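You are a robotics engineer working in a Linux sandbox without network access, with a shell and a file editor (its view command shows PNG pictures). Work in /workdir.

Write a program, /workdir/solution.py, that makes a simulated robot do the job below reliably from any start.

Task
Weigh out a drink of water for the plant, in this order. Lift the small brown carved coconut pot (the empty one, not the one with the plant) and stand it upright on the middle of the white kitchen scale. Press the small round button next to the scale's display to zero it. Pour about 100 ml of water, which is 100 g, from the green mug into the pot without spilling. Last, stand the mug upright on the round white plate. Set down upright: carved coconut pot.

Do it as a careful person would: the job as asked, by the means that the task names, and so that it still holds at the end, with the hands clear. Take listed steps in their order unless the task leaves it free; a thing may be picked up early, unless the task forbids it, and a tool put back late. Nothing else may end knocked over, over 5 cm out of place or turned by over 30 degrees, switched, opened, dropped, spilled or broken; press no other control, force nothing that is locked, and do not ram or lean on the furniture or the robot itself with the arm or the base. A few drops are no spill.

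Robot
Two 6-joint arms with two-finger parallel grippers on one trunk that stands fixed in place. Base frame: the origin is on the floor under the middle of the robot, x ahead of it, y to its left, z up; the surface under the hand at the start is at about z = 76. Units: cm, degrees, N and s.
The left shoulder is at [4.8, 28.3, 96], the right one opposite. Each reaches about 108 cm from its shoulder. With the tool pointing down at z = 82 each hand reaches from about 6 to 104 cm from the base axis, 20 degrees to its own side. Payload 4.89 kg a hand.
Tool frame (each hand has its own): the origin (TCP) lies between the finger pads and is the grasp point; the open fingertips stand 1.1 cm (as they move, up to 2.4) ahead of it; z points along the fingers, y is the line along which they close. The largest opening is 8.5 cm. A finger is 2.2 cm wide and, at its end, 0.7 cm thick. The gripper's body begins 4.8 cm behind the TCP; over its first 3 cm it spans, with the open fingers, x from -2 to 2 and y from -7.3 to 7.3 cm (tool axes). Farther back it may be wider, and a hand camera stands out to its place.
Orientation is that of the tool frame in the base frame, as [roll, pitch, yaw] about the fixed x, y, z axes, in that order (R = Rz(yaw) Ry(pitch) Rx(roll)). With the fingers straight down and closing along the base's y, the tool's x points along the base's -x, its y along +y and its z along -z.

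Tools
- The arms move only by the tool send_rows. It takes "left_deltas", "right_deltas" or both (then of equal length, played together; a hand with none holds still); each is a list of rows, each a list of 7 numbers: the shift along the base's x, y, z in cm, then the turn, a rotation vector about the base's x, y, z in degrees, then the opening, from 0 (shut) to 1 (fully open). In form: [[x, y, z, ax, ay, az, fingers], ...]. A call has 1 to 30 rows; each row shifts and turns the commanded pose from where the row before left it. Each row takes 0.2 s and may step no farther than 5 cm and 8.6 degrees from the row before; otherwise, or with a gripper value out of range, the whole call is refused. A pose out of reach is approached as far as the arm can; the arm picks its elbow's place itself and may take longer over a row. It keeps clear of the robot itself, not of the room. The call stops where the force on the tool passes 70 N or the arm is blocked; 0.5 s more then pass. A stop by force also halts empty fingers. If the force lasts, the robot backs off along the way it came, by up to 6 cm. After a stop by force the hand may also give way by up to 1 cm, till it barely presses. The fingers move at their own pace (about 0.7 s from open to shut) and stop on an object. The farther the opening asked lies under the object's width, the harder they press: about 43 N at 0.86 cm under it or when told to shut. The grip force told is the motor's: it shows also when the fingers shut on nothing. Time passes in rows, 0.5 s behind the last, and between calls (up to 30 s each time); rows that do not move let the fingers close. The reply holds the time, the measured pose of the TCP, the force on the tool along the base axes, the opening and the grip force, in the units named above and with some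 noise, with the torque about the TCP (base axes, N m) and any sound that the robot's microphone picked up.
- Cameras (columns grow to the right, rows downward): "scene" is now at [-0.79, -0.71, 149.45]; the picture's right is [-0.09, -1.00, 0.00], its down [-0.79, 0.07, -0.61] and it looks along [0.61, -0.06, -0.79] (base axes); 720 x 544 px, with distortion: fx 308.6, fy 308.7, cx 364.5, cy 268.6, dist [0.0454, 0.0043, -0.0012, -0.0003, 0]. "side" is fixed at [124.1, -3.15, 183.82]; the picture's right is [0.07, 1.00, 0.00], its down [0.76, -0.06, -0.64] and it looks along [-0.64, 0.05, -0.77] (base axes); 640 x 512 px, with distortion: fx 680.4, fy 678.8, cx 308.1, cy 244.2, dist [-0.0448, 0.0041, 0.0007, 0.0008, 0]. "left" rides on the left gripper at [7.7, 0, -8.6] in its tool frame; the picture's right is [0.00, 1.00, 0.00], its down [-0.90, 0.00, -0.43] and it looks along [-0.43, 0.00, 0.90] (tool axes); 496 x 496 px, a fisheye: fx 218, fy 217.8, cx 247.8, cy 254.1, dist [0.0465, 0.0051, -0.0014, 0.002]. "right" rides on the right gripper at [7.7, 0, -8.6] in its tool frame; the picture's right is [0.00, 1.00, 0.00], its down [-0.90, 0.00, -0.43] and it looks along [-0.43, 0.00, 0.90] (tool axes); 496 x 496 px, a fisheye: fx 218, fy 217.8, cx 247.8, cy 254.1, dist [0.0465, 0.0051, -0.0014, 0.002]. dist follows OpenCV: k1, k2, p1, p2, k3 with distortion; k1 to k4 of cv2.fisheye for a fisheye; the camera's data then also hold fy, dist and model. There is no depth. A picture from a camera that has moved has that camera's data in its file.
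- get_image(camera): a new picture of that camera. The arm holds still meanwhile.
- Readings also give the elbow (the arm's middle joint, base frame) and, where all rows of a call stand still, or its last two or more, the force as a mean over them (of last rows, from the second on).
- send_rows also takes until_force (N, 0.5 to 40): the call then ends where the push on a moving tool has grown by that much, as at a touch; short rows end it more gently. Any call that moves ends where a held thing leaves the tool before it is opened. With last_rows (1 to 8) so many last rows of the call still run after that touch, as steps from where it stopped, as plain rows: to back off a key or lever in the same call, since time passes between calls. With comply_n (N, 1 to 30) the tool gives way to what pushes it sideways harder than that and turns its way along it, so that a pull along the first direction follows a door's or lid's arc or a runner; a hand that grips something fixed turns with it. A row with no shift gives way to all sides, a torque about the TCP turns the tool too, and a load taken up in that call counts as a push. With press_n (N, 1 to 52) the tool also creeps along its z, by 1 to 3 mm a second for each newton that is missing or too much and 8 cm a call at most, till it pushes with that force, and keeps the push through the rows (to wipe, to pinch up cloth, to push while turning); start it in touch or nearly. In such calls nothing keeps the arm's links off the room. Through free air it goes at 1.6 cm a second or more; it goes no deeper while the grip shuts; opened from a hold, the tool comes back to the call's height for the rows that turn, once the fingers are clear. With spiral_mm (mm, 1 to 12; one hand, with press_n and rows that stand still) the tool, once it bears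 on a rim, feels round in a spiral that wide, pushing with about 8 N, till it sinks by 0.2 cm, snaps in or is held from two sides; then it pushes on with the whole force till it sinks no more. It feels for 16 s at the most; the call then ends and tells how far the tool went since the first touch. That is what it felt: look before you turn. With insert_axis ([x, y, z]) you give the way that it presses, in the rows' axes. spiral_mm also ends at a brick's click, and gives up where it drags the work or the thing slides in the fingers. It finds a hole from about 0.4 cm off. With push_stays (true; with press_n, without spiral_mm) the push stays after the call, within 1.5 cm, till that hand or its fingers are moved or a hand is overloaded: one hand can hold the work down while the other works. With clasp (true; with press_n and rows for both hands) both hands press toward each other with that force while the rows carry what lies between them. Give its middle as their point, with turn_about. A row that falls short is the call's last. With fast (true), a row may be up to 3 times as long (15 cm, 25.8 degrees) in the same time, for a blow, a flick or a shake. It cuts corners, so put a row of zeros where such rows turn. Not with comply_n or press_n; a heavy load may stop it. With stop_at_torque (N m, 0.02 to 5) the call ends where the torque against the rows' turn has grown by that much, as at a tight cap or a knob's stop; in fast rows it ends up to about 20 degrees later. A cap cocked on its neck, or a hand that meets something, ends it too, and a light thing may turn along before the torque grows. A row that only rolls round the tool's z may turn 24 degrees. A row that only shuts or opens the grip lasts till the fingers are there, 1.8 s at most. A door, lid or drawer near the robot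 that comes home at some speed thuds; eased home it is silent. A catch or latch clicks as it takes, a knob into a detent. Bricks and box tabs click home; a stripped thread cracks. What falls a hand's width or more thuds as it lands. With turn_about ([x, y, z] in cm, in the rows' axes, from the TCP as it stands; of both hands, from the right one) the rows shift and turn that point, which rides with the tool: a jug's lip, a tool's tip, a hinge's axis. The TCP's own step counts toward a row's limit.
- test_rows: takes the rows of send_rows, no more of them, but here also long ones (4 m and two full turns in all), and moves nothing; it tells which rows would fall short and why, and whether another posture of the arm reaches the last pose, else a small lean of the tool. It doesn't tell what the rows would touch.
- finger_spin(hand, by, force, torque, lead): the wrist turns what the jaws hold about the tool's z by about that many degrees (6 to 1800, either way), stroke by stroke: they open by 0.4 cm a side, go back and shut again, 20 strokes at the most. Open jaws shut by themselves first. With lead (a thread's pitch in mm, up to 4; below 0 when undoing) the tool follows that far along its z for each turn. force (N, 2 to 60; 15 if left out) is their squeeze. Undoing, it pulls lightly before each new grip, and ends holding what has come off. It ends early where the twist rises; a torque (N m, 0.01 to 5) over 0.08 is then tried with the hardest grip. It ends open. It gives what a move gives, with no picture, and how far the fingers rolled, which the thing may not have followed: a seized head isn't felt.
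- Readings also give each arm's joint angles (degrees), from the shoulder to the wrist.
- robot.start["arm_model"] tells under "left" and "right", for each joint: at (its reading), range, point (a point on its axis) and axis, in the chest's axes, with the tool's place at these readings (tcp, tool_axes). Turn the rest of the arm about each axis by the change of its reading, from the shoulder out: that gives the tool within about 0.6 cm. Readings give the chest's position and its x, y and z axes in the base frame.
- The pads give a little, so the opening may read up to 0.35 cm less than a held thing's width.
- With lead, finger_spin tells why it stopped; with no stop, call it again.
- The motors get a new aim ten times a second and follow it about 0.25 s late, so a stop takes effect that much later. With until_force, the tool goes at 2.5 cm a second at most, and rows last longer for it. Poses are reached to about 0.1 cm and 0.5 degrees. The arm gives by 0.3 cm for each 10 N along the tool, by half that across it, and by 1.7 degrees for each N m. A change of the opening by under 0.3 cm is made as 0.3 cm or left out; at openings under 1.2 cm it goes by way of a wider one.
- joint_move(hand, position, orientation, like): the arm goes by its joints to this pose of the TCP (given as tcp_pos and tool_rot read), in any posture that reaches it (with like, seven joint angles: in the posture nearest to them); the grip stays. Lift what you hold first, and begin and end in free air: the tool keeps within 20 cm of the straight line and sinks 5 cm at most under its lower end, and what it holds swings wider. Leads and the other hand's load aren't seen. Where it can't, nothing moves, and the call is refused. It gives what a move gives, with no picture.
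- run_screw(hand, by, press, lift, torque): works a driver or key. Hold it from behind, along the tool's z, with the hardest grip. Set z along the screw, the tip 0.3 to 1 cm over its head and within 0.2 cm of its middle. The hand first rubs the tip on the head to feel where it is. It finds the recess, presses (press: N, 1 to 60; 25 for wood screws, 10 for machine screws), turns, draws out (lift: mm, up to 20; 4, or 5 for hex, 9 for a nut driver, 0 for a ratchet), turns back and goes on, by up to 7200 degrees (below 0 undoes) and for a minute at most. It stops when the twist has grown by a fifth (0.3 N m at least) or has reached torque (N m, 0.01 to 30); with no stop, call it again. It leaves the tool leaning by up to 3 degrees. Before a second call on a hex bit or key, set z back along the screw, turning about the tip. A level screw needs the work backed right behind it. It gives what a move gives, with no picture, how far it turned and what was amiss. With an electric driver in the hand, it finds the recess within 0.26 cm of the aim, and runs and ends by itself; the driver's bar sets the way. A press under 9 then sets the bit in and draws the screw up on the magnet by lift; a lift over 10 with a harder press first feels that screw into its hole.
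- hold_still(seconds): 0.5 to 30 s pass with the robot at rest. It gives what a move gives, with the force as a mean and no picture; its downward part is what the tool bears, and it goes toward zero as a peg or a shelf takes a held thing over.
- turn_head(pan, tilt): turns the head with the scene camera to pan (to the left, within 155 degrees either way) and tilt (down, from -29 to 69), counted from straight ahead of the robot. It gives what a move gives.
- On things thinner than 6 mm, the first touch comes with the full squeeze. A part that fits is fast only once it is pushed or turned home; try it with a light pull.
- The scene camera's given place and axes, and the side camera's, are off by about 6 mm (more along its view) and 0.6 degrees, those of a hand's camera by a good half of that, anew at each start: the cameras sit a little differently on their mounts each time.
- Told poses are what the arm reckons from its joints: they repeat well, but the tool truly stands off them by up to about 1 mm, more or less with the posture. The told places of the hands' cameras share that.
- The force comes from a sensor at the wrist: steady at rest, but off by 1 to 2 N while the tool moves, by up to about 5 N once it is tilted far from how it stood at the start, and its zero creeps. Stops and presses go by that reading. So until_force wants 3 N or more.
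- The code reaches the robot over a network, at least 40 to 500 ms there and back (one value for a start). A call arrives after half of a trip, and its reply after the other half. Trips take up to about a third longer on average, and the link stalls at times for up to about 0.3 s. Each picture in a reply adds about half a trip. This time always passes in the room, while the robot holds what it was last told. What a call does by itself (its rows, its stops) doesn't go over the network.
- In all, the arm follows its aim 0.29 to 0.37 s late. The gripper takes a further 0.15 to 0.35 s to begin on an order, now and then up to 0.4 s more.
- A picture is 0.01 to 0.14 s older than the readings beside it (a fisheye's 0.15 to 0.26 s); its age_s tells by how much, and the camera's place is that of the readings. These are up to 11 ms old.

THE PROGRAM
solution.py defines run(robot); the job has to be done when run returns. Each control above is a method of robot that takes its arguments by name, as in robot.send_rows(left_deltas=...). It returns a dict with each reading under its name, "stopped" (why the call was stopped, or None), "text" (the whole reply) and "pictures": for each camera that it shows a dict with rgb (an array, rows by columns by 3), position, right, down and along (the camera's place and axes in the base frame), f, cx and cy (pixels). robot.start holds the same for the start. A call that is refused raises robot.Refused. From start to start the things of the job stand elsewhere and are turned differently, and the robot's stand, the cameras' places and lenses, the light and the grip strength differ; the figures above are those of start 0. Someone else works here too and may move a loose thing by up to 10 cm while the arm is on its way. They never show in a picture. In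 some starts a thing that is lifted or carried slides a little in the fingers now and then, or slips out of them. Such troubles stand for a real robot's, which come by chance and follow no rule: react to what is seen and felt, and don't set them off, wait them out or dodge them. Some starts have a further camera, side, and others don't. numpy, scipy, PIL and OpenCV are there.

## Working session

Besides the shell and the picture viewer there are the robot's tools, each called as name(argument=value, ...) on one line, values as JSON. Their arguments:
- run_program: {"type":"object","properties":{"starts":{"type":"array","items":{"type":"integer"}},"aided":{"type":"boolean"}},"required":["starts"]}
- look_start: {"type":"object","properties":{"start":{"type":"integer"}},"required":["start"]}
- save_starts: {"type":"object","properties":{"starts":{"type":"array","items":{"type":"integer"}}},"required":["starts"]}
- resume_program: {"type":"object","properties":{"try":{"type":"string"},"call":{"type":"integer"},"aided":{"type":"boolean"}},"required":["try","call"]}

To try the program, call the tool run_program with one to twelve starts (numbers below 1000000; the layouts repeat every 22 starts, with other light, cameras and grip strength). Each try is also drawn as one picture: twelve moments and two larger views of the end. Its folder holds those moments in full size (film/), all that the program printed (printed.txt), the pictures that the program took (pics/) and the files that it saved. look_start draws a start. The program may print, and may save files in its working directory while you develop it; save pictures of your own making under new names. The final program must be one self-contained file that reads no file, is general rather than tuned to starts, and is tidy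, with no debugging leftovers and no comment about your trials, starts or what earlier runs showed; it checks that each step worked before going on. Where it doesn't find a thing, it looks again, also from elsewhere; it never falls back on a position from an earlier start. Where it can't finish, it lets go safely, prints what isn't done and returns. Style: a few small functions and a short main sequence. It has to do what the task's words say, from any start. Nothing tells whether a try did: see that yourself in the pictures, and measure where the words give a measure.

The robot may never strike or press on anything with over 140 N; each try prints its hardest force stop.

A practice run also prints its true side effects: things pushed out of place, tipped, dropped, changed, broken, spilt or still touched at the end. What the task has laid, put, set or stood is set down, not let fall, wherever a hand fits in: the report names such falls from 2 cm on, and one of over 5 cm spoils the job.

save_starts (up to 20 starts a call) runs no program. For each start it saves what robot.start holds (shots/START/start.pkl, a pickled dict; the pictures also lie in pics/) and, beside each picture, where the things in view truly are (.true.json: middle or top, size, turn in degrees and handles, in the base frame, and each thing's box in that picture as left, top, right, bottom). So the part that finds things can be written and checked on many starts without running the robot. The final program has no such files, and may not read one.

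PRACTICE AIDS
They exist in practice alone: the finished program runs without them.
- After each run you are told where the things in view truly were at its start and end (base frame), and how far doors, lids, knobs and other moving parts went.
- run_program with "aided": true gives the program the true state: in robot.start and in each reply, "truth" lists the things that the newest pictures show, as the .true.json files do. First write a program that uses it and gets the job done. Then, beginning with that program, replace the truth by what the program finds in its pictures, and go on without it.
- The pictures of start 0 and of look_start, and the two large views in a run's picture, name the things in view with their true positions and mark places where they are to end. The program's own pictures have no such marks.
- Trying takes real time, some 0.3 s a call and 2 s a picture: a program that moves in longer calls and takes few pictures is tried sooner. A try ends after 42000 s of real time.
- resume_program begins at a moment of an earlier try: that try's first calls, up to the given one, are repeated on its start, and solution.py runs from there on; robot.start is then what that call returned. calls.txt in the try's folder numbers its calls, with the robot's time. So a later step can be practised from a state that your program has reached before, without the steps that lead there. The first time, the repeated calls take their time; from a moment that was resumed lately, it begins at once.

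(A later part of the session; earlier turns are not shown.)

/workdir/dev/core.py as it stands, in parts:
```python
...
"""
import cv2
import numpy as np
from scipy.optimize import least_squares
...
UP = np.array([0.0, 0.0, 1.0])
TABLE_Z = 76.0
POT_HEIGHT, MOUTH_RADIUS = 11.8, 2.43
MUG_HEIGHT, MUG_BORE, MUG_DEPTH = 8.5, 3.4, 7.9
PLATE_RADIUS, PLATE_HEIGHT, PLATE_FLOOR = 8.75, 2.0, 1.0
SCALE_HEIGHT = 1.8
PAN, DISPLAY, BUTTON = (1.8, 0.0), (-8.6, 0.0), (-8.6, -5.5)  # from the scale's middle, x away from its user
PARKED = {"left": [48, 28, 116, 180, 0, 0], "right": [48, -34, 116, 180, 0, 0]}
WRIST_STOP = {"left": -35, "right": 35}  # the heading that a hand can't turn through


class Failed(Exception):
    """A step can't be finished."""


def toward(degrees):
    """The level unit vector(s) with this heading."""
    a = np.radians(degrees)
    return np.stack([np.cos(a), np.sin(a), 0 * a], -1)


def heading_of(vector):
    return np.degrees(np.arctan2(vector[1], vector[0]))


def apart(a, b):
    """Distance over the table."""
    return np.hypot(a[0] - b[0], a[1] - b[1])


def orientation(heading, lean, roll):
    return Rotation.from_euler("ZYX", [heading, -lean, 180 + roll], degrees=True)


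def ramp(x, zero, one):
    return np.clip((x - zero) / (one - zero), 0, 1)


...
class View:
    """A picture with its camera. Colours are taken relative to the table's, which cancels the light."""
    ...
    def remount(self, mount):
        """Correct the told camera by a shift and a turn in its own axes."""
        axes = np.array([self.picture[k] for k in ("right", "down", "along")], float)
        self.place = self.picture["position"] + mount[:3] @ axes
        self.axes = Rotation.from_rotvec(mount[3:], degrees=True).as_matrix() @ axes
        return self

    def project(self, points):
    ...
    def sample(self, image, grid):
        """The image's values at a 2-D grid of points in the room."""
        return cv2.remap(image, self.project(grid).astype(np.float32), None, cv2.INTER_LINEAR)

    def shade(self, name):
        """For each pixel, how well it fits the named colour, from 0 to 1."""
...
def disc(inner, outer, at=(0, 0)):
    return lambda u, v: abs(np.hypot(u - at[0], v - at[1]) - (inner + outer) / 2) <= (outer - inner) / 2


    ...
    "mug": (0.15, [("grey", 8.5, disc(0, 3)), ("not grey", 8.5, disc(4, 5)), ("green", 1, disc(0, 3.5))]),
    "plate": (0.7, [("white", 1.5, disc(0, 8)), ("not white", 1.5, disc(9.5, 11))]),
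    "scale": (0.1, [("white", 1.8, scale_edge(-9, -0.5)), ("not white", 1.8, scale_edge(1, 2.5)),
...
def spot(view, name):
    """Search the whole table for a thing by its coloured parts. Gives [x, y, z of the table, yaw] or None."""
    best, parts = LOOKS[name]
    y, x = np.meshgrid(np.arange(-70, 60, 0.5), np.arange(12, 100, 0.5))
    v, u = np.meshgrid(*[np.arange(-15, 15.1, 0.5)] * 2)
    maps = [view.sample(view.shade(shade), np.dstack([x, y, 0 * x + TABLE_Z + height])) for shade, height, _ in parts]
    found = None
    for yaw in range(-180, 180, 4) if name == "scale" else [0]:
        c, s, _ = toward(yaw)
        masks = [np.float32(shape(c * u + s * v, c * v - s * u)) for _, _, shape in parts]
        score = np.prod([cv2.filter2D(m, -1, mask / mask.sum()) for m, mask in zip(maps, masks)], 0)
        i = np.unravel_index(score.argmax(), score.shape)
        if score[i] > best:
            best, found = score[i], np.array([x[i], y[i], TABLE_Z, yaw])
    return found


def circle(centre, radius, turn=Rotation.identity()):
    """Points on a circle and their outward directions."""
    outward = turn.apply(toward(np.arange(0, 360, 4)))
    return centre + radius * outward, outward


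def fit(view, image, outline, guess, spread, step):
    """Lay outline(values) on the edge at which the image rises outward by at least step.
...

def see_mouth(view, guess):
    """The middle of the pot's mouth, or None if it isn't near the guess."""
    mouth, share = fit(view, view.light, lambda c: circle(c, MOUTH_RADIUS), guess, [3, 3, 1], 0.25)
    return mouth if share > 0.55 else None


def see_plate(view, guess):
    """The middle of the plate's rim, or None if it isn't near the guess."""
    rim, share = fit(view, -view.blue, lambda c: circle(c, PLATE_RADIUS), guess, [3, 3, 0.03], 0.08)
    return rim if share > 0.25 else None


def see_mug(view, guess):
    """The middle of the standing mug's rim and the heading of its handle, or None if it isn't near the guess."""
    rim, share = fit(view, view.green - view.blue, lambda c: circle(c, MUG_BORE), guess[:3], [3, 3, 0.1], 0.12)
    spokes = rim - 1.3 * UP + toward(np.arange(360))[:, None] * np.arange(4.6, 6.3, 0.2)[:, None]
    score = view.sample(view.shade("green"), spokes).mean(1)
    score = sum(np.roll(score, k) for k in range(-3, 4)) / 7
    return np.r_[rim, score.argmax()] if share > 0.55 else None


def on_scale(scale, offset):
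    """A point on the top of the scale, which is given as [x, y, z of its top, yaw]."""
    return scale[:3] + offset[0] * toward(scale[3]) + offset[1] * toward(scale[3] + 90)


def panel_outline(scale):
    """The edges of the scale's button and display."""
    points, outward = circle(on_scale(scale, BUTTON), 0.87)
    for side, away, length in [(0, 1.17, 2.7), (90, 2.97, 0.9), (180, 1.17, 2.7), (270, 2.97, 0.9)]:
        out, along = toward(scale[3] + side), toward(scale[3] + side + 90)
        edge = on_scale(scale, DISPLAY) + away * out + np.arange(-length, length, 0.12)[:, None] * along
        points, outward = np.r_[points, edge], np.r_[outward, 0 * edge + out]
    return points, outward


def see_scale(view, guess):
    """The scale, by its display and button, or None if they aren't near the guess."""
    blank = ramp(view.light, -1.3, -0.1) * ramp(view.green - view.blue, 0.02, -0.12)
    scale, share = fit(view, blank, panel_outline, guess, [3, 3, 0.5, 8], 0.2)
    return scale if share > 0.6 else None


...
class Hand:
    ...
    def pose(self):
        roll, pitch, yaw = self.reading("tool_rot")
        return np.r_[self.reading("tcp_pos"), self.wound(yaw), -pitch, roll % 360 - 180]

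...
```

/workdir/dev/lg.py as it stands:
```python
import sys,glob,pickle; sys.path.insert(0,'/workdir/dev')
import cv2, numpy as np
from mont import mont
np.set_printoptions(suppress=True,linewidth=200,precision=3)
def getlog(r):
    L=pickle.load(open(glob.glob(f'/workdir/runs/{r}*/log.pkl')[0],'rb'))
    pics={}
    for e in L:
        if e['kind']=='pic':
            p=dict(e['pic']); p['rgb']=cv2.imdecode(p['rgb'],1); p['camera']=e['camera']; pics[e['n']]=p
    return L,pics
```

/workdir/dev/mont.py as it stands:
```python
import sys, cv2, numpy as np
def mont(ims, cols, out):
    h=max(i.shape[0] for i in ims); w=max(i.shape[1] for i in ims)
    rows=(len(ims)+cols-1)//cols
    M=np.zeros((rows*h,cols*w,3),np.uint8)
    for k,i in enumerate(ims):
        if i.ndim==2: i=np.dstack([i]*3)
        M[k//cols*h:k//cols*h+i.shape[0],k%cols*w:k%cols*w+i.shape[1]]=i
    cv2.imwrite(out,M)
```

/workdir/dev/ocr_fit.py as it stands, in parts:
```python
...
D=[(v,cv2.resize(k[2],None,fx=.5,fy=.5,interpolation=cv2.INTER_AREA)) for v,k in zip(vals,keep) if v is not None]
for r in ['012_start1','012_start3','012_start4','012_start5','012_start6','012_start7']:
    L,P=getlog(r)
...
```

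View /workdir/dev/m1.png

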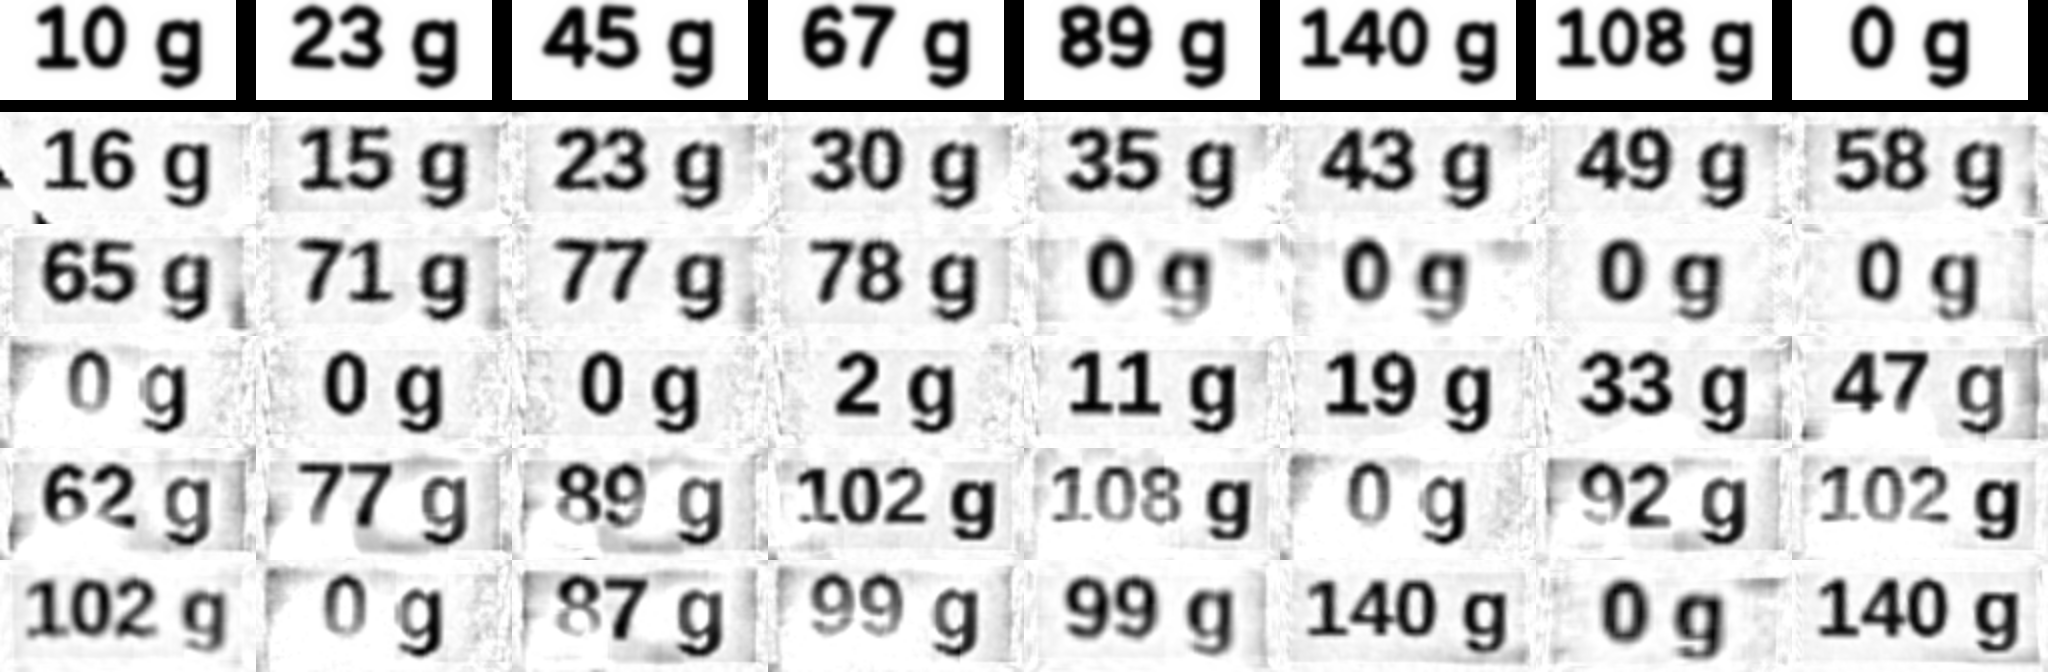

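```bash
cd /workdir/dev; cat > t_marg.py <<'E'
from lg import *
import core
from core import *
ims=[];ims2=[]
for r in ['012_start1','012_start3','012_start4','012_start5','012_start6','012_start7']:
    L,P=getlog(r)
    e=[e for e in L if e['kind']=='see_scale'][-2]
    v=View(P[e['n']],e['mount']); im=P[e['n']]['rgb'][...,::-1].copy()
    for q in v.project(panel_outline(e['result'])[0])[::3]: cv2.circle(im,(int(q[0]+.5),int(q[1]+.5)),0,(0,0,255))
    cv2.putText(im,f"{e['share']:.2f}",(2,14),0,.5,(0,255,255),1); ims.append(cv2.resize(im,(340,340),interpolation=cv2.INTER_AREA))
    e=[e for e in L if e['kind']=='see_plate'][-1]
    v=View(P[e['n']],e['mount']); im=P[e['n']]['rgb'][...,::-1].copy()
    for q in v.project(circle(e['result'],PLATE_RADIUS)[0]): cv2.circle(im,(int(q[0]+.5),int(q[1]+.5)),1,(255,0,0))
    cv2.putText(im,f"{e['share']:.2f}",(2,14),0,.5,(0,255,255),1); ims2.append(cv2.resize(im,(340,340),interpolation=cv2.INTER_AREA))
mont(ims+ims2,6,'m1.png')
E
python3 t_marg.py
```

```text
(no output)
```

View /workdir/dev/m1.png

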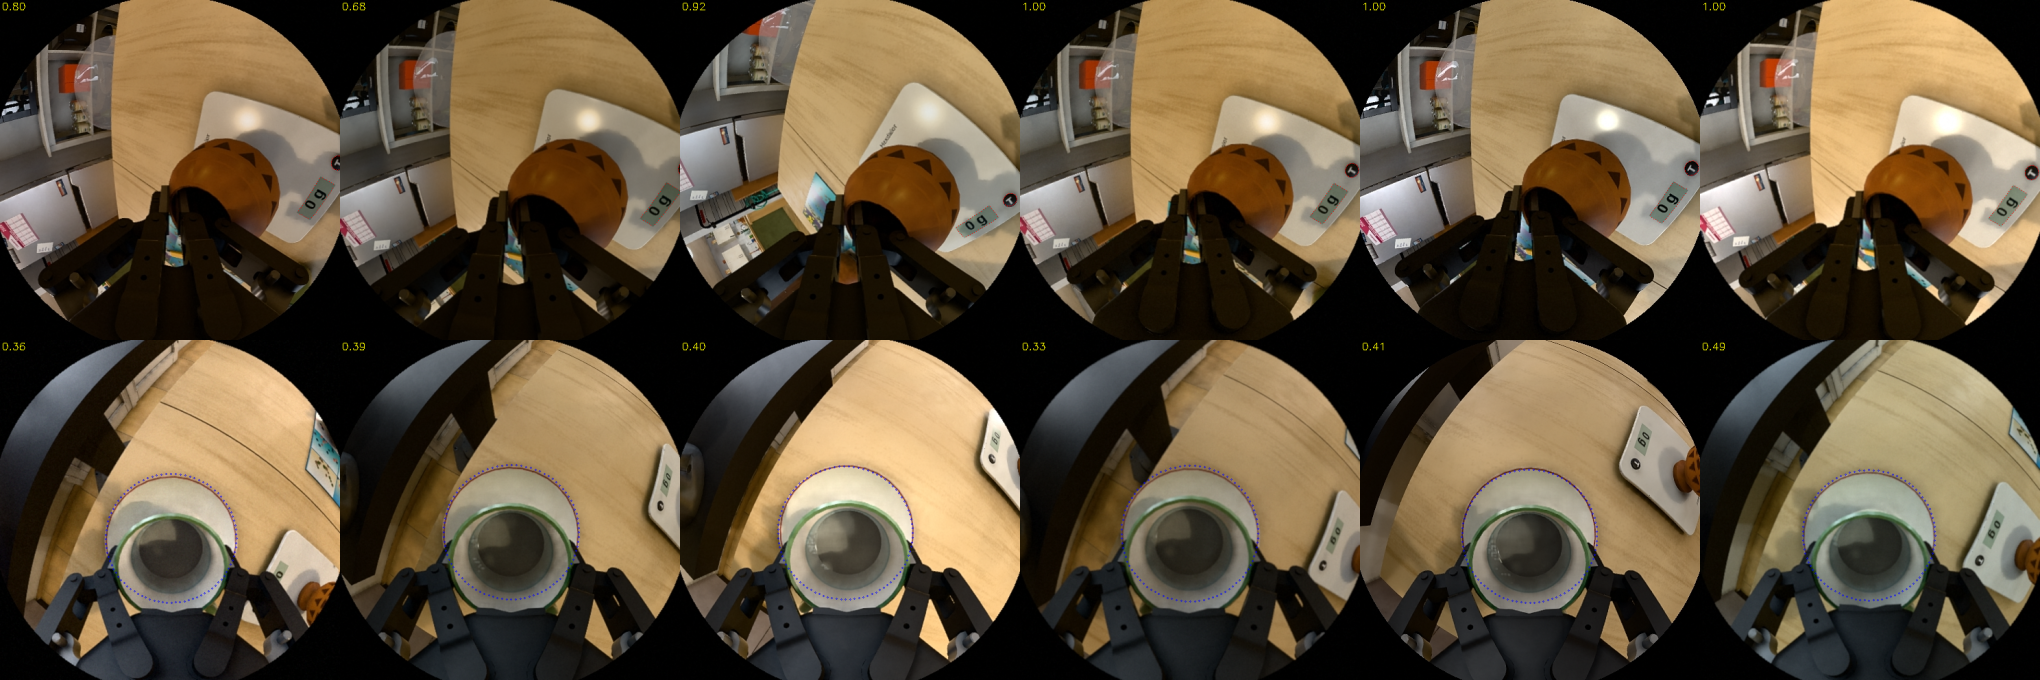

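```bash
cd /workdir/dev; cat > t_marg2.py <<'E'
from lg import *
import core
from core import *
runs=['012_start1','012_start3','012_start4','012_start5','012_start6','012_start7']
LP=[getlog(r) for r in runs]
L,P=LP[0]; e=[e for e in L if e['kind']=='see_scale'][-2]; lk=[x for x in L if x['kind']=='look' and x['n']==e['n']][0]
pan=on_scale(e['result'],PAN)
for h in (230,240,250,260,270,280,300):
    v=View(P[e['n']]); R=Rotation.from_euler('z',lk['pose'][3]-h,degrees=True)
    print(h,v.project(pan+R.apply(np.array([on_scale(e['result'],q) for q in (BUTTON,(-9.8,3),(-9.8,-3))])-pan)).round(0).tolist())
for rad in (8.3,8.45,8.6,8.75):
    out=[]
    for L,P in LP:
        for e in [e for e in L if e['kind']=='see_plate'][:2]:
            v=View(P[e['n']],e['mount']); r,s=fit(v,-v.blue,lambda c:circle(c,rad),e['guess'],[3,3,.03],.08)
            out.append([*(r-e['true'])[:2],s])
    out=np.array(out); print(rad,'share',out[:,2].round(2),'err',np.hypot(*out[:,:2].T).round(2))
print('mug free z')
for bore in (3.4,3.45,3.5):
    out=[]
    for L,P in LP:
        for e in [e for e in L if e['kind']=='see_mug']:
            v=View(P[e['n']],e['mount']); r,s=fit(v,v.green-v.blue,lambda c:circle(c,bore),e['guess'][:3],[3,3,1],.12)
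            out.append([*(r-e['true'][:3]),s])
    out=np.array(out); print(bore,'z',out[:,2].round(2),'share',out[:,3].round(2))
print('in hand')
for (L,P),r in zip(LP,runs):
    for e in [e for e in L if e['kind']=='look' and e['hand']=='right' and 7<e['width']<7.8][1:]:
        if e['n'] not in P: continue
        v=View(P[e['n']],e['mount']); pose=e['pose']; R=orientation(*pose[3:]); tilt=25-pose[4]
        g=np.r_[pose[:3]+R.apply(orientation(0,25,0).inv().apply([0,0,2.7])),tilt]
        res,s=fit(v,v.green-v.blue,lambda c:circle(c[:3],3.45,Rotation.from_rotvec(c[3]*toward(pose[3]+90),degrees=True)),g,[1.5,1.5,1.5,10],.12)
        t=e['truth']['mug']; Rm=Rotation.from_rotvec(tilt*toward(pose[3]+90),degrees=True)
        true=np.array(t['centre'])+Rm.apply(-1.5*toward(t['yaw'])+4.25*UP)
        print(r[-1],e['n'],Rotation.from_euler('z',-pose[3],degrees=True).apply(res[:3]-true).round(2),round(res[3]-tilt,1),round(s,2),end=' | ')
    print()
E
python3 t_marg2.py
```

```text
230 [[430.0, 134.0], [491.0, 223.0], [459.0, 154.0]]
240 [[451.0, 149.0], [491.0, 248.0], [475.0, 175.0]]
250 [[468.0, 169.0], [486.0, 271.0], [486.0, 200.0]]
260 [[481.0, 192.0], [477.0, 292.0], [492.0, 225.0]]
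270 [[488.0, 217.0], [464.0, 310.0], [491.0, 250.0]]
280 [[489.0, 242.0], [449.0, 324.0], [485.0, 274.0]]
300 [[477.0, 287.0], [414.0, 341.0], [463.0, 311.0]]
8.3 share [0.23 0.31 0.37 0.28 0.29 0.32 0.31 0.29 0.46 0.5  0.24 0.23] err [0.58 0.65 0.31 0.75 3.48 4.39 0.74 3.47 0.24 0.29 0.77 0.77]
8.45 share [0.23 0.31 0.48 0.32 0.43 0.23 0.28 0.3  0.59 0.54 0.27 0.26] err [0.47 0.54 0.14 0.61 0.13 3.9  0.6  0.61 0.08 0.11 0.6  0.6 ]
8.6 share [0.31 0.38 0.43 0.44 0.39 0.34 0.31 0.21 0.44 0.42 0.34 0.37] err [0.51 0.12 0.06 0.05 0.06 0.38 0.45 0.42 0.1  0.07 0.44 0.43]
8.75 share [0.3  0.36 0.39 0.3  0.4  0.41 0.42 0.33 0.42 0.41 0.4  0.49] err [0.41 0.47 0.23 0.31 0.23 0.3  0.3  0.31 0.26 0.23 0.27 0.29]
mug free z
3.4 z [0.1  0.14 0.24 0.22 0.21 0.2  0.11 0.13 0.25 0.17 0.19 0.23 0.17 0.18 0.28 0.11 0.04 0.14] share [0.98 0.99 0.93 0.98 1.   0.87 0.94 0.98 0.86 0.9  0.97 0.83 1.   1.   0.92 0.98 0.97 0.88]
3.45 z [-0.2  -0.15  0.05 -0.06 -0.07  0.01 -0.17 -0.15  0.07 -0.13 -0.1   0.04 -0.12 -0.11  0.09 -0.18 -0.26 -0.06] share [0.97 0.99 0.92 0.98 1.   0.88 0.94 0.98 0.87 0.9  0.97 0.81 1.   1.   0.92 0.98 0.97 0.88]
3.5 z [-0.48 -0.43 -0.16 -0.35 -0.35 -0.19 -0.47 -0.44 -0.14 -0.41 -0.38 -0.16 -0.4  -0.39 -0.1  -0.46 -0.55 -0.26] share [0.97 0.99 0.92 0.98 1.   0.88 0.94 0.97 0.84 0.9  0.97 0.83 1.   1.   0.9  0.99 0.97 0.88]
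in hand
1 39 [ 0.11 -0.13 -0.  ] 0.2 0.83 | 1 40 [ 0.08 -0.1   0.06] -0.9 0.79 | 1 41 [-0.03  0.08  0.02] -0.7 0.76 | 1 42 [-0.03  0.04 -0.03] -0.4 0.76 | 1 43 [-0.02 -0.04 -0.07] -1.4 0.8 | 1 44 [0.02 0.07 0.02] -0.8 0.82 | 1 45 [ 0.08  0.02 -0.02] -0.8 0.8 | 1 46 [0.03 0.01 0.01] -1.0 0.8 | 
3 39 [-0.1  -0.09 -0.01] 0.2 0.82 | 3 40 [-0.07 -0.01 -0.03] 0.1 0.8 | 3 41 [-0.1  -0.   -0.06] 0.5 0.8 | 3 42 [-0.13  0.03 -0.01] 0.4 0.81 | 3 43 [-0.01  0.01 -0.01] 1.0 0.8 | 3 44 [-0.13  0.01  0.05] 0.1 0.78 | 3 45 [-0.06  0.08 -0.  ] 0.6 0.78 | 3 46 [-0.15  0.01 -0.04] 0.4 0.78 | 3 47 [-0.08  0.07  0.01] 0.4 0.77 | 3 48 [-0.09  0.07 -0.04] 0.2 0.79 | 
4 37 [ 0.03  0.07 -0.06] 0.3 0.76 | 4 38 [ 0.06  0.05 -0.04] 0.0 0.78 | 4 39 [0.01 0.05 0.  ] 0.2 0.79 | 4 40 [-0.    0.02 -0.01] 0.0 0.78 | 4 41 [ 0.1   0.12 -0.  ] 0.2 0.81 | 4 42 [ 0.07  0.01 -0.01] 0.3 0.73 | 4 43 [ 0.05 -0.03  0.01] 0.4 0.74 | 4 44 [-0.02 -0.03 -0.05] 0.5 0.73 | 4 45 [ 0.07 -0.02  0.01] 0.4 0.73 | 4 46 [ 0.01  0.   -0.02] -0.3 0.74 | 
5 38 [0.01 0.17 0.04] 0.5 0.78 | 5 39 [-0.08  0.06  0.04] 0.2 0.82 | 5 40 [-0.15  0.05  0.11] 0.6 0.83 | 5 41 [-0.07  0.01  0.08] 0.3 0.81 | 5 42 [0.01 0.13 0.04] 0.4 0.86 | 5 43 [-0.09  0.11  0.09] 0.2 0.81 | 5 44 [-0.1   0.09  0.07] 0.2 0.81 | 5 45 [-0.04  0.06  0.02] 0.1 0.81 | 
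6 38 [ 0.05 -0.1  -0.17] 0.5 0.76 | 6 39 [-0.04 -0.08 -0.12] 0.5 0.79 | 6 40 [-0.01 -0.02 -0.1 ] 0.5 0.78 | 6 41 [ 0.06 -0.09 -0.1 ] 0.6 0.77 | 6 42 [ 0.01 -0.16 -0.13] 0.8 0.8 | 6 43 [ 0.05 -0.04 -0.04] 0.3 0.8 | 6 44 [ 0.07 -0.04 -0.1 ] 0.4 0.78 | 6 45 [-0.03 -0.07 -0.12] 0.5 0.77 | 
7 39 [-0.04 -0.03 -0.1 ] -0.4 0.81 | 7 40 [-0.05 -0.15 -0.08] -0.0 0.79 | 7 41 [ 0.01 -0.07 -0.07] -0.1 0.8 | 7 42 [-0.04 -0.11 -0.05] 0.3 0.81 | 7 43 [ 0.03 -0.17 -0.06] -0.1 0.77 | 7 44 [-0.23 -0.13  0.06] -3.2 0.79 | 7 45 [-0.28 -0.11  0.02] -3.1 0.79 | 7 46 [-0.23 -0.09  0.05] -3.1 0.79 | 
```

```bash
cd /workdir/dev; grep "held right" ../runs/012_start7/printed.txt | tail -5; cp core.py core_old.py; python3 - <<'E'
s=open('core_old.py').read()
head=s[:s.index('def see_mouth')]
head=head.replace('''MUG_HEIGHT, MUG_BORE, MUG_DEPTH = 8.5, 3.4, 7.9
PLATE_RADIUS, PLATE_HEIGHT, PLATE_FLOOR = 8.75, 2.0, 1.0
''','''MUG_HEIGHT, MUG_BORE = 8.5, 3.45
PLATE_RADIUS, PLATE_HEIGHT, PLATE_FLOOR = 8.55, 2.0, 0.9
''').replace('''WRIST_STOP = {"left": -35, "right": 35}  # the heading that a hand can't turn through
''','''WRIST_STOP = {"left": -35, "right": 35}  # the heading that a hand can't turn through
CLEARANCE = 1.4  # under a carried thing, over the scale and the plate
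WANTED, NEAR_ENOUGH = 100, 6  # grams
DRY_TILT, FIRST_TILT, LAST_TILT = 30, 60, 80  # of the mug: nothing runs yet, a part of the drink runs, it is empty
GRAMS_PER_DEGREE = 4.4  # what the mug gives up for more tilt
''').replace('''    """A step can't be finished."""
''','''    """A step can't be finished."""


class NotThere(Failed):
    """A thing isn't where it was thought to be."""
''').replace('import cv2\n','from contextlib import suppress\n\nimport cv2\n')
head=head.replace('''"plate": (0.7, [("white", 1.5, disc(0, 8)), ("not white", 1.5, disc(9.5, 11))]),''','''"plate": (0.7, [("white", 2, disc(0, 8)), ("not white", 2, disc(9.5, 11))]),''')
head=head.replace('''Gives [x, y, z of the table, yaw] or None.''','''Gives [x, y, z of its top, yaw] or None.''').replace('np.array([x[i], y[i], TABLE_Z, yaw])','np.array([x[i], y[i], TABLE_Z + parts[0][1], yaw])')
head=head.replace('''def circle(centre, radius, turn=Rotation.identity()):
    """Points on a circle and their outward directions."""
    outward = turn.apply(toward(np.arange(0, 360, 4)))
    return centre + radius * outward, outward
''','''def circle(centre, radius, heading=0.0, tilt=0.0, span=180):
    """Points on a circle that is tipped toward the heading, up to span each side of it, and their outward directions."""
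    outward = Rotation.from_euler("ZY", [heading, tilt], degrees=True).apply(toward(np.arange(-span, span, 4)))
    return centre + radius * outward, outward
''')
body='''def see_mouth(view, guess):
    """The middle of the pot's mouth, or None if it isn't near the guess."""
    mouth, share = fit(view, view.light, lambda c: circle(c, MOUTH_RADIUS), guess[:3], [3, 3, 1], 0.25)
    return mouth if share > 0.55 else None


def see_plate(view, guess):
    """The middle of the plate's rim, by the half that a held mug leaves in sight, or None."""
    ahead = heading_of(-view.axes[1])
    rim, share = fit(view, -view.blue, lambda c: circle(c, PLATE_RADIUS, ahead, span=84), guess[:3], [3, 3, 0.03], 0.08)
    return rim if share > 0.5 else None


def see_mug(view, guess):
    """The middle of the standing mug's rim and the heading of its handle, or None if it isn't near the guess."""
    rim, share = fit(view, view.green - view.blue, lambda c: circle(c, MUG_BORE), guess[:3], [3, 3, 1], 0.12)
    spokes = rim - 1.3 * UP + toward(np.arange(360))[:, None] * np.arange(4.6, 6.3, 0.2)[:, None]
    score = view.sample(view.shade("green"), spokes).mean(1)
    score = sum(np.roll(score, k) for k in range(-3, 4)) / 7
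    return np.r_[rim, score.argmax()] if share > 0.55 else None


def see_held_mug(view, guess, heading):
    """The middle of the held mug's rim and its tilt toward the heading, or None."""
    rim, share = fit(view, view.green - view.blue, lambda c: circle(c[:3], MUG_BORE, heading, c[3]),
                     guess, [1.5, 1.5, 1.5, 10], 0.12)
    return rim if share > 0.5 else None


def on_scale(scale, offset):
    """A point on the top of the scale, which is given as [x, y, z of its top, yaw]."""
    return scale[:3] + offset[0] * toward(scale[3]) + offset[1] * toward(scale[3] + 90)


def panel_outline(scale):
    """The edges of the scale's button and display."""
    points, outward = circle(on_scale(scale, BUTTON), 0.87)
    for side, away, length in [(0, 1.17, 2.7), (90, 2.97, 0.9), (180, 1.17, 2.7), (270, 2.97, 0.9)]:
        out, along = toward(scale[3] + side), toward(scale[3] + side + 90)
        edge = on_scale(scale, DISPLAY) + away * out + np.arange(-length, length, 0.12)[:, None] * along
        points, outward = np.r_[points, edge], np.r_[outward, 0 * edge + out]
    return points, outward


def see_scale(view, guess):
    """The scale, by its display and button, or None if they aren't near the guess."""
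    blank = ramp(view.light, -1.3, -0.1) * ramp(view.green - view.blue, 0.02, -0.12)
    scale, share = fit(view, blank, panel_outline, guess, [3, 3, 0.5, 8], 0.2)
    return scale if share > 0.55 else None


SEE = {"pot": see_mouth, "plate": see_plate, "mug": see_mug, "scale": see_scale}

STROKES = {  # the display's characters as pen strokes: x, y pairs in half millimetres
    "0": "11 26 7 24 4 18 4 9 7 3 11 2 15 3 18 10 18 19 15 24 11 26",
    "1": "5 22 12 26 12 2 5 2 19 2",
    "2": "5 22 7 24 11 26 16 24 18 20 15 14 7 8 4 3 19 2",
    "3": "4 22 9 26 14 25 18 21 15 14 10 14 15 13 19 7 15 2 6 3 4 5",
    "4": "16 2 16 25 13 25 2 8 20 8",
    "5": "17 25 6 26 5 15 12 16 17 14 19 7 17 4 12 2 7 3 4 5",
    "6": "17 23 14 26 7 24 4 16 5 6 10 2 17 4 19 11 15 15 11 15 4 12",
    "7": "4 26 19 25 12 14 8 2",
    "8": "9 14 5 19 5 24 11 26 17 24 18 18 5 11 5 5 11 2 18 5 19 9 14 15",
    "9": "5 4 9 2 15 3 19 10 17 22 12 26 6 24 4 19 5 13 14 12 19 16",
    "g": "30 16 23 19 17 18 15 10 17 3 27 2 30 8 30 19 30 -2 28 -5 22 -7 17 -5",
}


def drawn_reading(grams):
    """The display's ink for this weight, at half a millimetre to a pixel."""
    text = f"{grams}g"
    size = 1.09 if grams < 100 else 1.0
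    ink = np.zeros((200, 472), np.uint8)
    for k, character in enumerate(text):
        x, y = np.array(STROKES[character].split(), float).reshape(-1, 2).T
        line = np.c_[59.5 + size * (x + 22.25 * (k - len(text) / 2) - 6.6), 25 + size * (7.7 - y)]
        cv2.polylines(ink, [np.int32(4 * line + 0.5)], False, 255, round(20 * size))
    return cv2.GaussianBlur(cv2.resize(np.float32(ink), (118, 50), interpolation=cv2.INTER_AREA), (0, 0), 1.5)


def read_display(view, scale):
    """The grams that the scale shows, or None if they can't be made out."""
    right, down = np.meshgrid(np.arange(-3.4, 3.4, 0.05), np.arange(-1.7, 1.7, 0.05))
    grid = on_scale(scale, DISPLAY) - right[..., None] * toward(scale[3] + 90) - down[..., None] * toward(scale[3])
    ink = cv2.morphologyEx(view.sample(np.exp(view.light), grid), cv2.MORPH_BLACKHAT, np.ones((15, 15), np.uint8))
    ink /= 0.8 * cv2.blur(cv2.dilate(ink, np.ones((55, 21), np.uint8)), (15, 15)) + 0.2 * ink.max() + 1e-6
    scores = [cv2.matchTemplate(ink, drawn_reading(grams), cv2.TM_CCOEFF_NORMED).max() for grams in range(250)]
    return int(np.argmax(scores)) if max(scores) > 0.83 else None


# ---------------------------------------------------------------- moving

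def raised(pose, height):
    return pose + np.r_[0, 0, height, 0, 0, 0]


def backed(pose, way):
    """The pose drawn back along the fingers."""
    return pose - np.r_[orientation(*pose[3:]).apply([0, 0, way]), 0, 0, 0]


def between(start, goal, share, obstacle):
    """The pose that lies this share of the way along a line, or along an arc if there is an obstacle to go round."""
    pose = start + share * (goal - start)
    if obstacle is not None:
        first, last = (heading_of(p[:2] - obstacle[:2]) for p in (start, goal))
        radius = (1 - share) * apart(start, obstacle) + share * apart(goal, obstacle)
        pose[:2] = obstacle[:2] + radius * toward(first + share * ((last - first + 180) % 360 - 180))[:2]
    return pose


class Hand:
    def __init__(self, robot, name):
        self.robot, self.name, self.reply = robot, name, robot.start
        self.mount = np.zeros(6)  # how its camera truly sits
        self.width = 8.5  # of the open fingers
        self.origin = self.obstacle = None  # while shut on a thing: where it was taken, and what it is carried round
        self.hold = None  # of the mug: its rim's middle in the tool frame, and the hand's lean when it is upright

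    def reading(self, key):
        return np.array(self.reply[f"{self.name}_{key}"])

    @property
    def pose(self):
        roll, pitch, yaw = self.reading("tool_rot")
        return np.r_[self.reading("tcp_pos"), self.wound(yaw), -pitch, roll % 360 - 180]

    def wound(self, heading):
        """The same heading, counted within the wrist's range."""
        return (heading - WRIST_STOP[self.name]) % 360 + WRIST_STOP[self.name]

    def follow(self, poses, **options):
        """Pass through the poses, one to a row."""
        opening = self.width / 8.5 if self.origin is None else 0.0
        rows = [[*(b[:3] - a[:3]), *(orientation(*b[3:]) * orientation(*a[3:]).inv()).as_rotvec(degrees=True), opening]
                for a, b in zip([self.pose, *poses], poses)]
        self.reply = self.robot.send_rows(**{self.name + "_deltas": np.array(rows).tolist()}, **options)

    def move(self, goal):
        """Go to a pose, easing in and out, and slowly with a thing in the hand."""
        start, goal = self.pose, np.array(goal, float)
        step = 4.8 if self.origin is None else 1.6
        count = 1 + int(max(np.linalg.norm((goal - start)[:3]) / step, abs(goal - start)[3:].sum() / 8.4))
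        if count > 26:
            self.move(between(start, goal, 0.5, self.obstacle))
            self.move(goal)
        elif abs(goal - start)[:3].max() > 0.15 or abs(goal - start)[3:].max() > 0.8:
            shares = np.cumsum(np.convolve(np.ones(count) / count, np.ones(4) / 4))
            self.follow([between(start, goal, share, self.obstacle) for share in shares])
            if self.reply["stopped"] or np.linalg.norm((goal - self.pose)[:3]) > 1:
                raise Failed(f"the {self.name} hand was stopped on its way")

    def travel(self, goal):
        """Go to a pose by way of a height that clears everything on the table."""
        for pose in (self.pose, goal):
            self.move(np.r_[pose[:2], max(pose[2], TABLE_Z + 24), pose[3:]])
        self.move(goal)

    def feel(self, goal, force):
        """Creep to a pose, stopping at a touch. Gives the way that was left."""
        count = min(30, 2 + int(np.linalg.norm((goal - self.pose)[:3]) / 0.25))
        self.follow(np.linspace(self.pose, goal, count)[1:], until_force=force)
        return np.linalg.norm((goal - self.pose)[:3])

    def look(self):
        self.reply = self.robot.hold_still(seconds=0.5)
        return View(self.robot.get_image(camera=self.name)["pictures"][self.name], self.mount)

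    def open(self, width):
        self.width, self.origin, self.obstacle = width, None, None
        self.follow([self.pose] * 3)

    def take(self, thinnest, thickest, obstacle):
        """Shut the fingers on a thing that is to be carried round the obstacle."""
        self.origin, self.obstacle = self.pose, obstacle
        self.follow([self.pose] * 3)
        if not thinnest < self.reading("gripper_width") < thickest:
            self.open(self.width)
            raise Failed(f"the {self.name} hand missed its grip")

    def put_down(self, gap):
        """Lower the held thing until it bears on what lies about gap under it, let go and back off."""
        goal = raised(self.pose, -gap - 1.2)
        if self.feel(goal, 3.5) > 1.8:
            self.feel(goal, 6)
        self.open(self.width)
        self.move(backed(self.pose, 6))

    def withdraw(self):
        """Stand a thing that is still held back where it was taken, and park."""
        if self.origin is not None and self.reading("gripper_width") > 0.3:
            with suppress(Failed):
                self.move(raised(self.origin, 3.5))
            self.put_down(self.pose[2] - self.origin[2])
        self.open(self.width)
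        self.move(backed(self.pose, 5))
        self.travel(PARKED[self.name])


def persist(step, hand, *arguments):
    """Do a step with one hand, beginning afresh if it fails. The hand ends empty and parked."""
    for _ in range(5):
        try:
            return step(hand, *arguments)
        except (Failed, hand.robot.Refused) as failure:
            reason = str(failure)
        finally:
            hand.withdraw()
    raise Failed(reason)


def find(robot, name):
    """Look for a thing with the head's camera, from several directions if need be, then with the hands'."""
    for camera, pan, tilt in [("scene", -5, 55), ("scene", 15, 48), ("scene", -25, 62), ("left", 0, 0), ("right", 0, 0)]:
        if camera == "scene":
            robot.turn_head(pan=pan, tilt=tilt)
        found = spot(View(robot.get_image(camera=camera)["pictures"][camera]), name)
        if found is not None:
            return found
    raise Failed(f"the {name} can't be found standing on the table")


def settle_over(hand, name, thing, viewpoint):
    """Move to the thing's viewpoint and look, until it is seen where it was thought to be."""
    for _ in range(4):
        hand.move(viewpoint(thing))
        thing, before = SEE[name](hand.look(), thing), thing
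        if thing is None:
            break
        if apart(thing, before) < 0.5:
            return thing
    raise NotThere(f"the {name} can't be made out from near by")


def carry_to(hand, name, thing, viewpoint):
    """Settle over a thing with a load in the hand. If the thing has been moved, go back and find it anew."""
    start = hand.pose
    for _ in range(2):
        with suppress(NotThere):
            return settle_over(hand, name, thing, viewpoint)
        hand.move(start)
        thing = find(hand.robot, name)
    return settle_over(hand, name, thing, viewpoint)


def weigh(hand, scale):
    """What the scale shows, once two looks from different places agree."""
    start, readings = hand.pose, []
    for x, z in [(0, 0), (-2, 0), (-4, 2), (0, 3), (-6, 0), (-3, 5)]:
        hand.move(start + np.r_[x * toward(scale[3]) + z * UP, 0, 0, 0])
        readings.append(read_display(hand.look(), scale))
        if readings[-1] is not None and readings[-1] in readings[:-1]:
            hand.move(start)
            return readings[-1]
    raise Failed("the scale's display can't be read")


def calibrate(hand):
    """Find how the hand's camera sits on its mount, by seeing the scale's panel from five sides."""
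    def marks(scale):
        return np.array([on_scale(scale, BUTTON), on_scale(scale, (DISPLAY[0], 2))])

    def misses(values):
        pixels = [view.remount(values[:6]).project(marks(values[6:])) - at for view, at in sightings]
        return np.r_[np.ravel(pixels), 0.5 * values[:6]]

    scale, sightings = find(hand.robot, "scale"), []
    for x, y, z, *angles in [(3, 0, 22, 180, 0, 0), (3, 2, 11, 230, 25, 0), (7, -3, 11, 230, -15, 0),
                             (1, -6, 11, 135, -15, 0), (5, -2, 11, 135, 30, 0)]:
        (hand.move if sightings else hand.travel)(np.r_[on_scale(scale, DISPLAY) + [x, y, z], angles])
        view = hand.look()
        scale = see_scale(view, scale)
        if scale is None:
            raise NotThere("the scale can't be made out from near by")
        sightings.append((view, view.project(marks(scale))))
    best = least_squares(misses, np.r_[hand.mount, scale])
    if abs(best.fun[:-6]).max() > 2:
        raise Failed("the views of the scale don't agree")
    hand.mount = best.x[:6]


# ---------------------------------------------------------------- the pot and the scale

def pot_pose(mouth, heading, roll):
    """The pose in which the fingers pinch the pot's sloping wall."""
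    return backed(np.r_[mouth[:3] + 2.6 * toward(heading + 90), heading, 0, roll], 0.5)


def pick_pot(hand):
    """Take the pot by its wall, with the hand's narrow side to the plant, and lift it."""
    mouth, plant, mug = (find(hand.robot, name) for name in ("pot", "plant", "mug"))

    def grip(mouth):
        return pot_pose(mouth, np.clip(heading_of(mouth[:2] - plant[:2]), -135, -60) % 360, 36)

    hand.open(1.9)
    hand.travel(raised(backed(grip(mouth), 4.5), 6))
    for height in (6, 0):
        mouth = settle_over(hand, "pot", mouth, lambda m: raised(backed(grip(m), 4.5), height))
    if hand.feel(grip(mouth), 4) > 0.8:
        raise Failed("the fingers didn't get over the pot's wall")
    hand.take(0.3, 1.3, mug)
    hand.move(pot_pose(np.r_[mouth[:2], TABLE_Z + SCALE_HEIGHT + CLEARANCE + POT_HEIGHT], hand.pose[3], 40))


def mouth_on(scale):
    """Where the mouth of the pot is when it stands on the middle of the scale."""
    return on_scale(scale, PAN) + POT_HEIGHT * UP


def stand_pot_on_scale(hand):
    def over(scale):
        return pot_pose(mouth_on(scale) + CLEARANCE * UP, 300, 40)

    scale = find(hand.robot, "scale")
    pick_pot(hand)
    scale = carry_to(hand, "scale", scale, over)
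    hand.move(over(scale))
    hand.put_down(CLEARANCE)
    mouth = see_mouth(hand.look(), mouth_on(scale))
    if mouth is None or apart(mouth, mouth_on(scale)) > 1.2:
        raise Failed("the pot doesn't stand on the middle of the scale")


def zero_scale(hand):
    """Press the button with the shut fingers, and see the display go to nought. Gives the scale's place."""
    def over(scale):
        return np.r_[on_scale(scale, BUTTON) + 5 * UP, hand.wound(scale[3] + 180), 0, 0]

    scale = find(hand.robot, "scale")
    hand.open(0)
    hand.travel(over(scale))
    scale = settle_over(hand, "scale", scale, over)
    hand.move(over(scale))
    hand.feel(raised(over(scale), -3.2), 5)
    hand.move(over(scale))
    if weigh(hand, scale) > 1:
        raise Failed("the scale didn't go to zero")
    return scale


# ---------------------------------------------------------------- the mug

def mug_grip(hand, mug):
    """The pose that takes the mug across its body from above, with the handle behind the fingers."""
    headings = [hand.wound(mug[3] + 180 + turn) for turn in range(-38, 39, 2)]
    heading = min(headings, key=lambda h: abs(h - 180) + 1000 * (h < 70))
    return np.r_[mug[:3] - 2.7 * UP, heading, 25, 0]


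def mug_pose(hand, rim, heading, tilt=0.0):
    """The pose that puts the middle of the held mug's rim at this place, tipped toward the heading."""
    offset, lean = hand.hold
    return np.r_[rim - orientation(heading, lean - tilt, 0).apply(offset), hand.wound(heading), lean - tilt, 0]


def carried_at(place):
    """Where the mug's rim is when it is carried low over this place."""
    return np.r_[place[:2], TABLE_Z + PLATE_HEIGHT + CLEARANCE + MUG_HEIGHT]


def check_hold(hand):
    """See how the mug lies in the fingers now, as it may have slid or tipped."""
    view, pose, (offset, lean) = hand.look(), hand.pose, hand.hold
    turn = orientation(*pose[3:])
    rim = see_held_mug(view, np.r_[pose[:3] + turn.apply(offset), lean - pose[4]], pose[3])
    if rim is not None:
        hand.hold = turn.inv().apply(rim[:3] - pose[:3]), pose[4] + rim[3]
    if rim is None or np.linalg.norm(hand.hold[0]) < 1.2 or abs(hand.hold[1] - 25) > 12:
        raise Failed("the mug isn't held well")


def pick_mug(hand, obstacle):
    """Take the mug and lift it."""
    def above(mug):
        return np.r_[mug[:3] + [6, 0, 12], 180, 0, 0]

    mug = find(hand.robot, "mug")
    hand.open(8.5)
    hand.travel(above(mug))
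    mug = settle_over(hand, "mug", mug, above)
    for way in (13, 6):
        mug = settle_over(hand, "mug", mug, lambda m: backed(mug_grip(hand, m), way))
    if hand.feel(mug_grip(hand, mug), 4) > 0.5:
        raise Failed("the fingers didn't get round the mug")
    hand.take(7, 7.8, obstacle)
    hand.hold = orientation(*hand.pose[3:]).inv().apply(mug[:3] - hand.pose[:3]), hand.pose[4]
    check_hold(hand)
    hand.move(mug_pose(hand, carried_at(mug), hand.pose[3]))
    check_hold(hand)


def tip_mug(hand, mouth, heading, tilt):
    """Tip the mug over the pot and back in one go: a slow or halting stream would run down its side."""
    def pose(tilt):
        sin, cos = np.sin(np.radians(tilt)), np.cos(np.radians(tilt))
        lip = mouth + (2.7 * cos + 0.5) / sin * UP  # as low as the mug's wall clears the pot
        return mug_pose(hand, lip + 3.6 * (sin * UP - cos * toward(heading)), heading, tilt)

    start = hand.pose
    hand.move(pose(DRY_TILT))
    tilts = [*np.arange(tilt, DRY_TILT, -4)[::-1], *[tilt] * 4, *np.arange(tilt - 8, DRY_TILT, -8), DRY_TILT]
    hand.follow([pose(t) for t in tilts])
    if hand.reply["stopped"]:
        raise Failed("the pouring was stopped")
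    hand.move(start)


def pour(hand, scale):
    """Pour a part of the drink, then tip the mug as much farther as the scale says is missing. Gives the grams."""
    def near(scale):
        return mug_pose(hand, carried_at(mouth_on(scale) - 14 * toward(scale[3] + 90)), scale[3] + 90)

    def beside(mouth):
        return mug_pose(hand, mouth - 11 * toward(scale[3] + 90) + 5.7 * UP, scale[3] + 90)

    scale = carry_to(hand, "scale", scale, near)
    mouth, tilt = mouth_on(scale), None
    for _ in range(8):
        mouth = settle_over(hand, "pot", mouth, beside)
        grams = weigh(hand, scale)
        if grams >= WANTED - NEAR_ENOUGH or tilt == LAST_TILT:
            break
        tilt = FIRST_TILT if tilt is None else min(tilt + (WANTED - grams) / GRAMS_PER_DEGREE, LAST_TILT)
        check_hold(hand)
        tip_mug(hand, mouth, scale[3] + 90, tilt)
    hand.move(near(scale))
    return grams


def stand_mug_on_plate(hand, plate):
    def over(plate):
        return mug_pose(hand, carried_at(plate), 120)

    check_hold(hand)
    plate = carry_to(hand, "plate", plate, over)
    check_hold(hand)
    hand.move(over(plate))
    hand.put_down(PLATE_HEIGHT + CLEARANCE - PLATE_FLOOR)
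    mug = see_mug(hand.look(), np.r_[plate[:2], TABLE_Z + PLATE_FLOOR + MUG_HEIGHT])
    if mug is None or apart(mug, plate) > 2:
        raise Failed("the mug doesn't stand on the middle of the plate")


def weigh_out_water(hand, scale, plate):
    """Take the mug, pour from it and stand it on the plate. Gives the grams poured."""
    pick_mug(hand, mouth_on(scale))
    grams = pour(hand, scale)
    stand_mug_on_plate(hand, plate)
    return grams


def run(robot):
    left, right = Hand(robot, "left"), Hand(robot, "right")
    to_do = ["stand the pot on the scale", "zero the scale", "pour the water and stand the mug on the plate"]
    try:
        left.travel(PARKED["left"])
        persist(calibrate, right)
        persist(calibrate, left)
        persist(stand_pot_on_scale, left)
        to_do.pop(0)
        scale = persist(zero_scale, right)
        to_do.pop(0)
        grams = persist(weigh_out_water, right, scale, find(robot, "plate"))
        print(f"The scale shows {grams} g." if abs(grams - WANTED) <= 10 else f"Not done: {grams} g were poured.")
    except (Failed, robot.Refused) as failure:
        print(f"Not done: {'; '.join(to_do)}. Reason: {failure}.")
'''
open('core.py','w').write(head+body)
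E
cat > t_new.py <<'E'
from lg import *
import core,time
from core import *
sh=[0]; f0=core.fit
def g(*a): x=f0(*a); sh[0]=x[1]; return x
core.fit=g
for r in ['012_start1','012_start3','012_start4','012_start5','012_start6','012_start7']:
    L,P=getlog(r); print(r)
    for e in [e for e in L if e['kind']=='see_plate'][:2]:
        res=see_plate(View(P[e['n']],e['mount']),e['guess']); print('  plate',None if res is None else (res-e['true']).round(2),round(sh[0],2),end='')
    sc=[e for e in L if e['kind']=='see_scale' and e['result'] is not None][-1]
    n43=[e['n'] for e in L if e['kind']=='look' and e['hand']=='right' and abs(e['pose'][3]-90)<2 and abs(e['pose'][4])<2][0]
    t=time.time(); print('  read',[read_display(View(P[k],sc['mount']),sc['result']) for k in (sc['n'],sc['n']+1,n43-2,n43-1,n43)],round(time.time()-t,1))
    res=see_scale(View(P[n43-2],sc['mount']),sc['result']); print('  scale near',res-sc['true'],round(sh[0],2),end='')
    m=[e for e in L if e['kind']=='see_mouth'][-1]
    res=see_mouth(View(P[n43-1],sc['mount']),mouth_on(res)); print('  mouth',res-m['true'],round(sh[0],2))
    v=View(P[sc['n']+2]); print('  spot',spot(v,'scale')-sc['true'],spot(v,'plate')-e['true'].tolist().__add__([0]),spot(v,'pot')[:3]-m['true'])
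E
python3 t_new.py
```

```text
  [42] held right [ 66.6 -20.6  92.6  89.8  25.1   0.2] F [-0.7  0.  -5.4] w 7.15 [67.5, -21.9, 91.1] tilt 0
  [43] held right [ 66.6 -14.6  95.7  90.    0.1   0.3] F [ 0.4 -0.7 -4.4] w 7.15 [67.5, -16.4, 94.9] tilt 25
  [44] held right [ 41.  -20.6  85.2 120.1  25.   -0.1] F [-0.1  0.6 -5. ] w 7.15 [42.4, -21.3, 83.5] tilt 2
  [45] held right [ 39.7 -20.6  85.1 120.1  25.   -0.1] F [-0.4  1.  -4.6] w 7.15 [41.1, -21.2, 83.5] tilt 2
  [46] held right [ 39.7 -20.5  82.8 120.1  25.   -0.1] F [-0.6  0.1 -4.2] w 7.15 [41.1, -21.2, 81.1] tilt 2
012_start1
  plate [-0.24  0.52 -0.06] 0.6  plate [-0.16  0.07 -0.06] 0.79  read [140, 0, 0, 0, 0] 1.4
  scale near [-0.147  0.055  0.184  0.414] 1.0  mouth [-0.123  0.018  0.017] 1.0
  spot [-1.  1.  0.  4.] [-0.3  0.6  0.   0. ] [ 1.   0.7 -1.6]
012_start3
  plate [-0.02  0.02 -0.07] 0.88  plate [-0.03 -0.01 -0.07] 0.93  read [140, 0, 0, 0, 0] 1.5
  scale near [-0.009 -0.053  0.151  0.395] 0.98  mouth [-0.05  -0.127  0.037] 1.0
  spot [-3.   1.5  0.  -8. ] [-0.4  1.1  0.   0. ] [ 1.8  0.8 -1.6]
012_start4
  plate [-0.43  0.15  0.1 ] 0.6  plate [-0.02  0.01  0.1 ] 0.81  read [140, 0, 0, 0, 0] 1.4
  scale near [ 0.015 -0.031  0.02  -0.291] 1.0  mouth [ 0.033 -0.073 -0.007] 1.0
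  spot [-1.  1.  0.  4.] [-0.4  0.5  0.   0. ] [ 1.5  0.8 -1.6]
012_start5
  plate [-0.27  0.44  0.01] 0.6  plate None 0.48  read [140, 0, 0, 0, 0] 1.4
  scale near [ 0.041 -0.173  0.249 -0.123] 0.97  mouth [-0.092 -0.052 -0.026] 1.0
  spot [-1.5  1.   0.   0. ] [-1.   1.2  0.   0. ] [-0.1  0.9 -1.6]
012_start6
  plate [ 0.   -0.05  0.05] 0.98  plate [-0.01 -0.01  0.05] 0.98  read [140, 0, 0, 0, 0] 1.4
  scale near [ 0.13  -0.027  0.14  -0.309] 1.0  mouth [ 0.059 -0.034 -0.005] 1.0
  spot [ 1. -2.  0. -4.] [ 0.7 -1.4  0.   0. ] [ 2.9 -1.8 -1.6]
012_start7
  plate [-0.09  0.51 -0.03] 0.57  plate [-0.14  0.49 -0.03] 0.64  read [140, 0, 0, 0, 0] 1.5
  scale near [0.078 0.035 0.078 0.275] 1.0  mouth [ 0.066  0.043 -0.077] 1.0
  spot [1.  0.5 0.  0. ] [0.7 0.3 0.  0. ] [ 3.6  0.4 -1.6]
```

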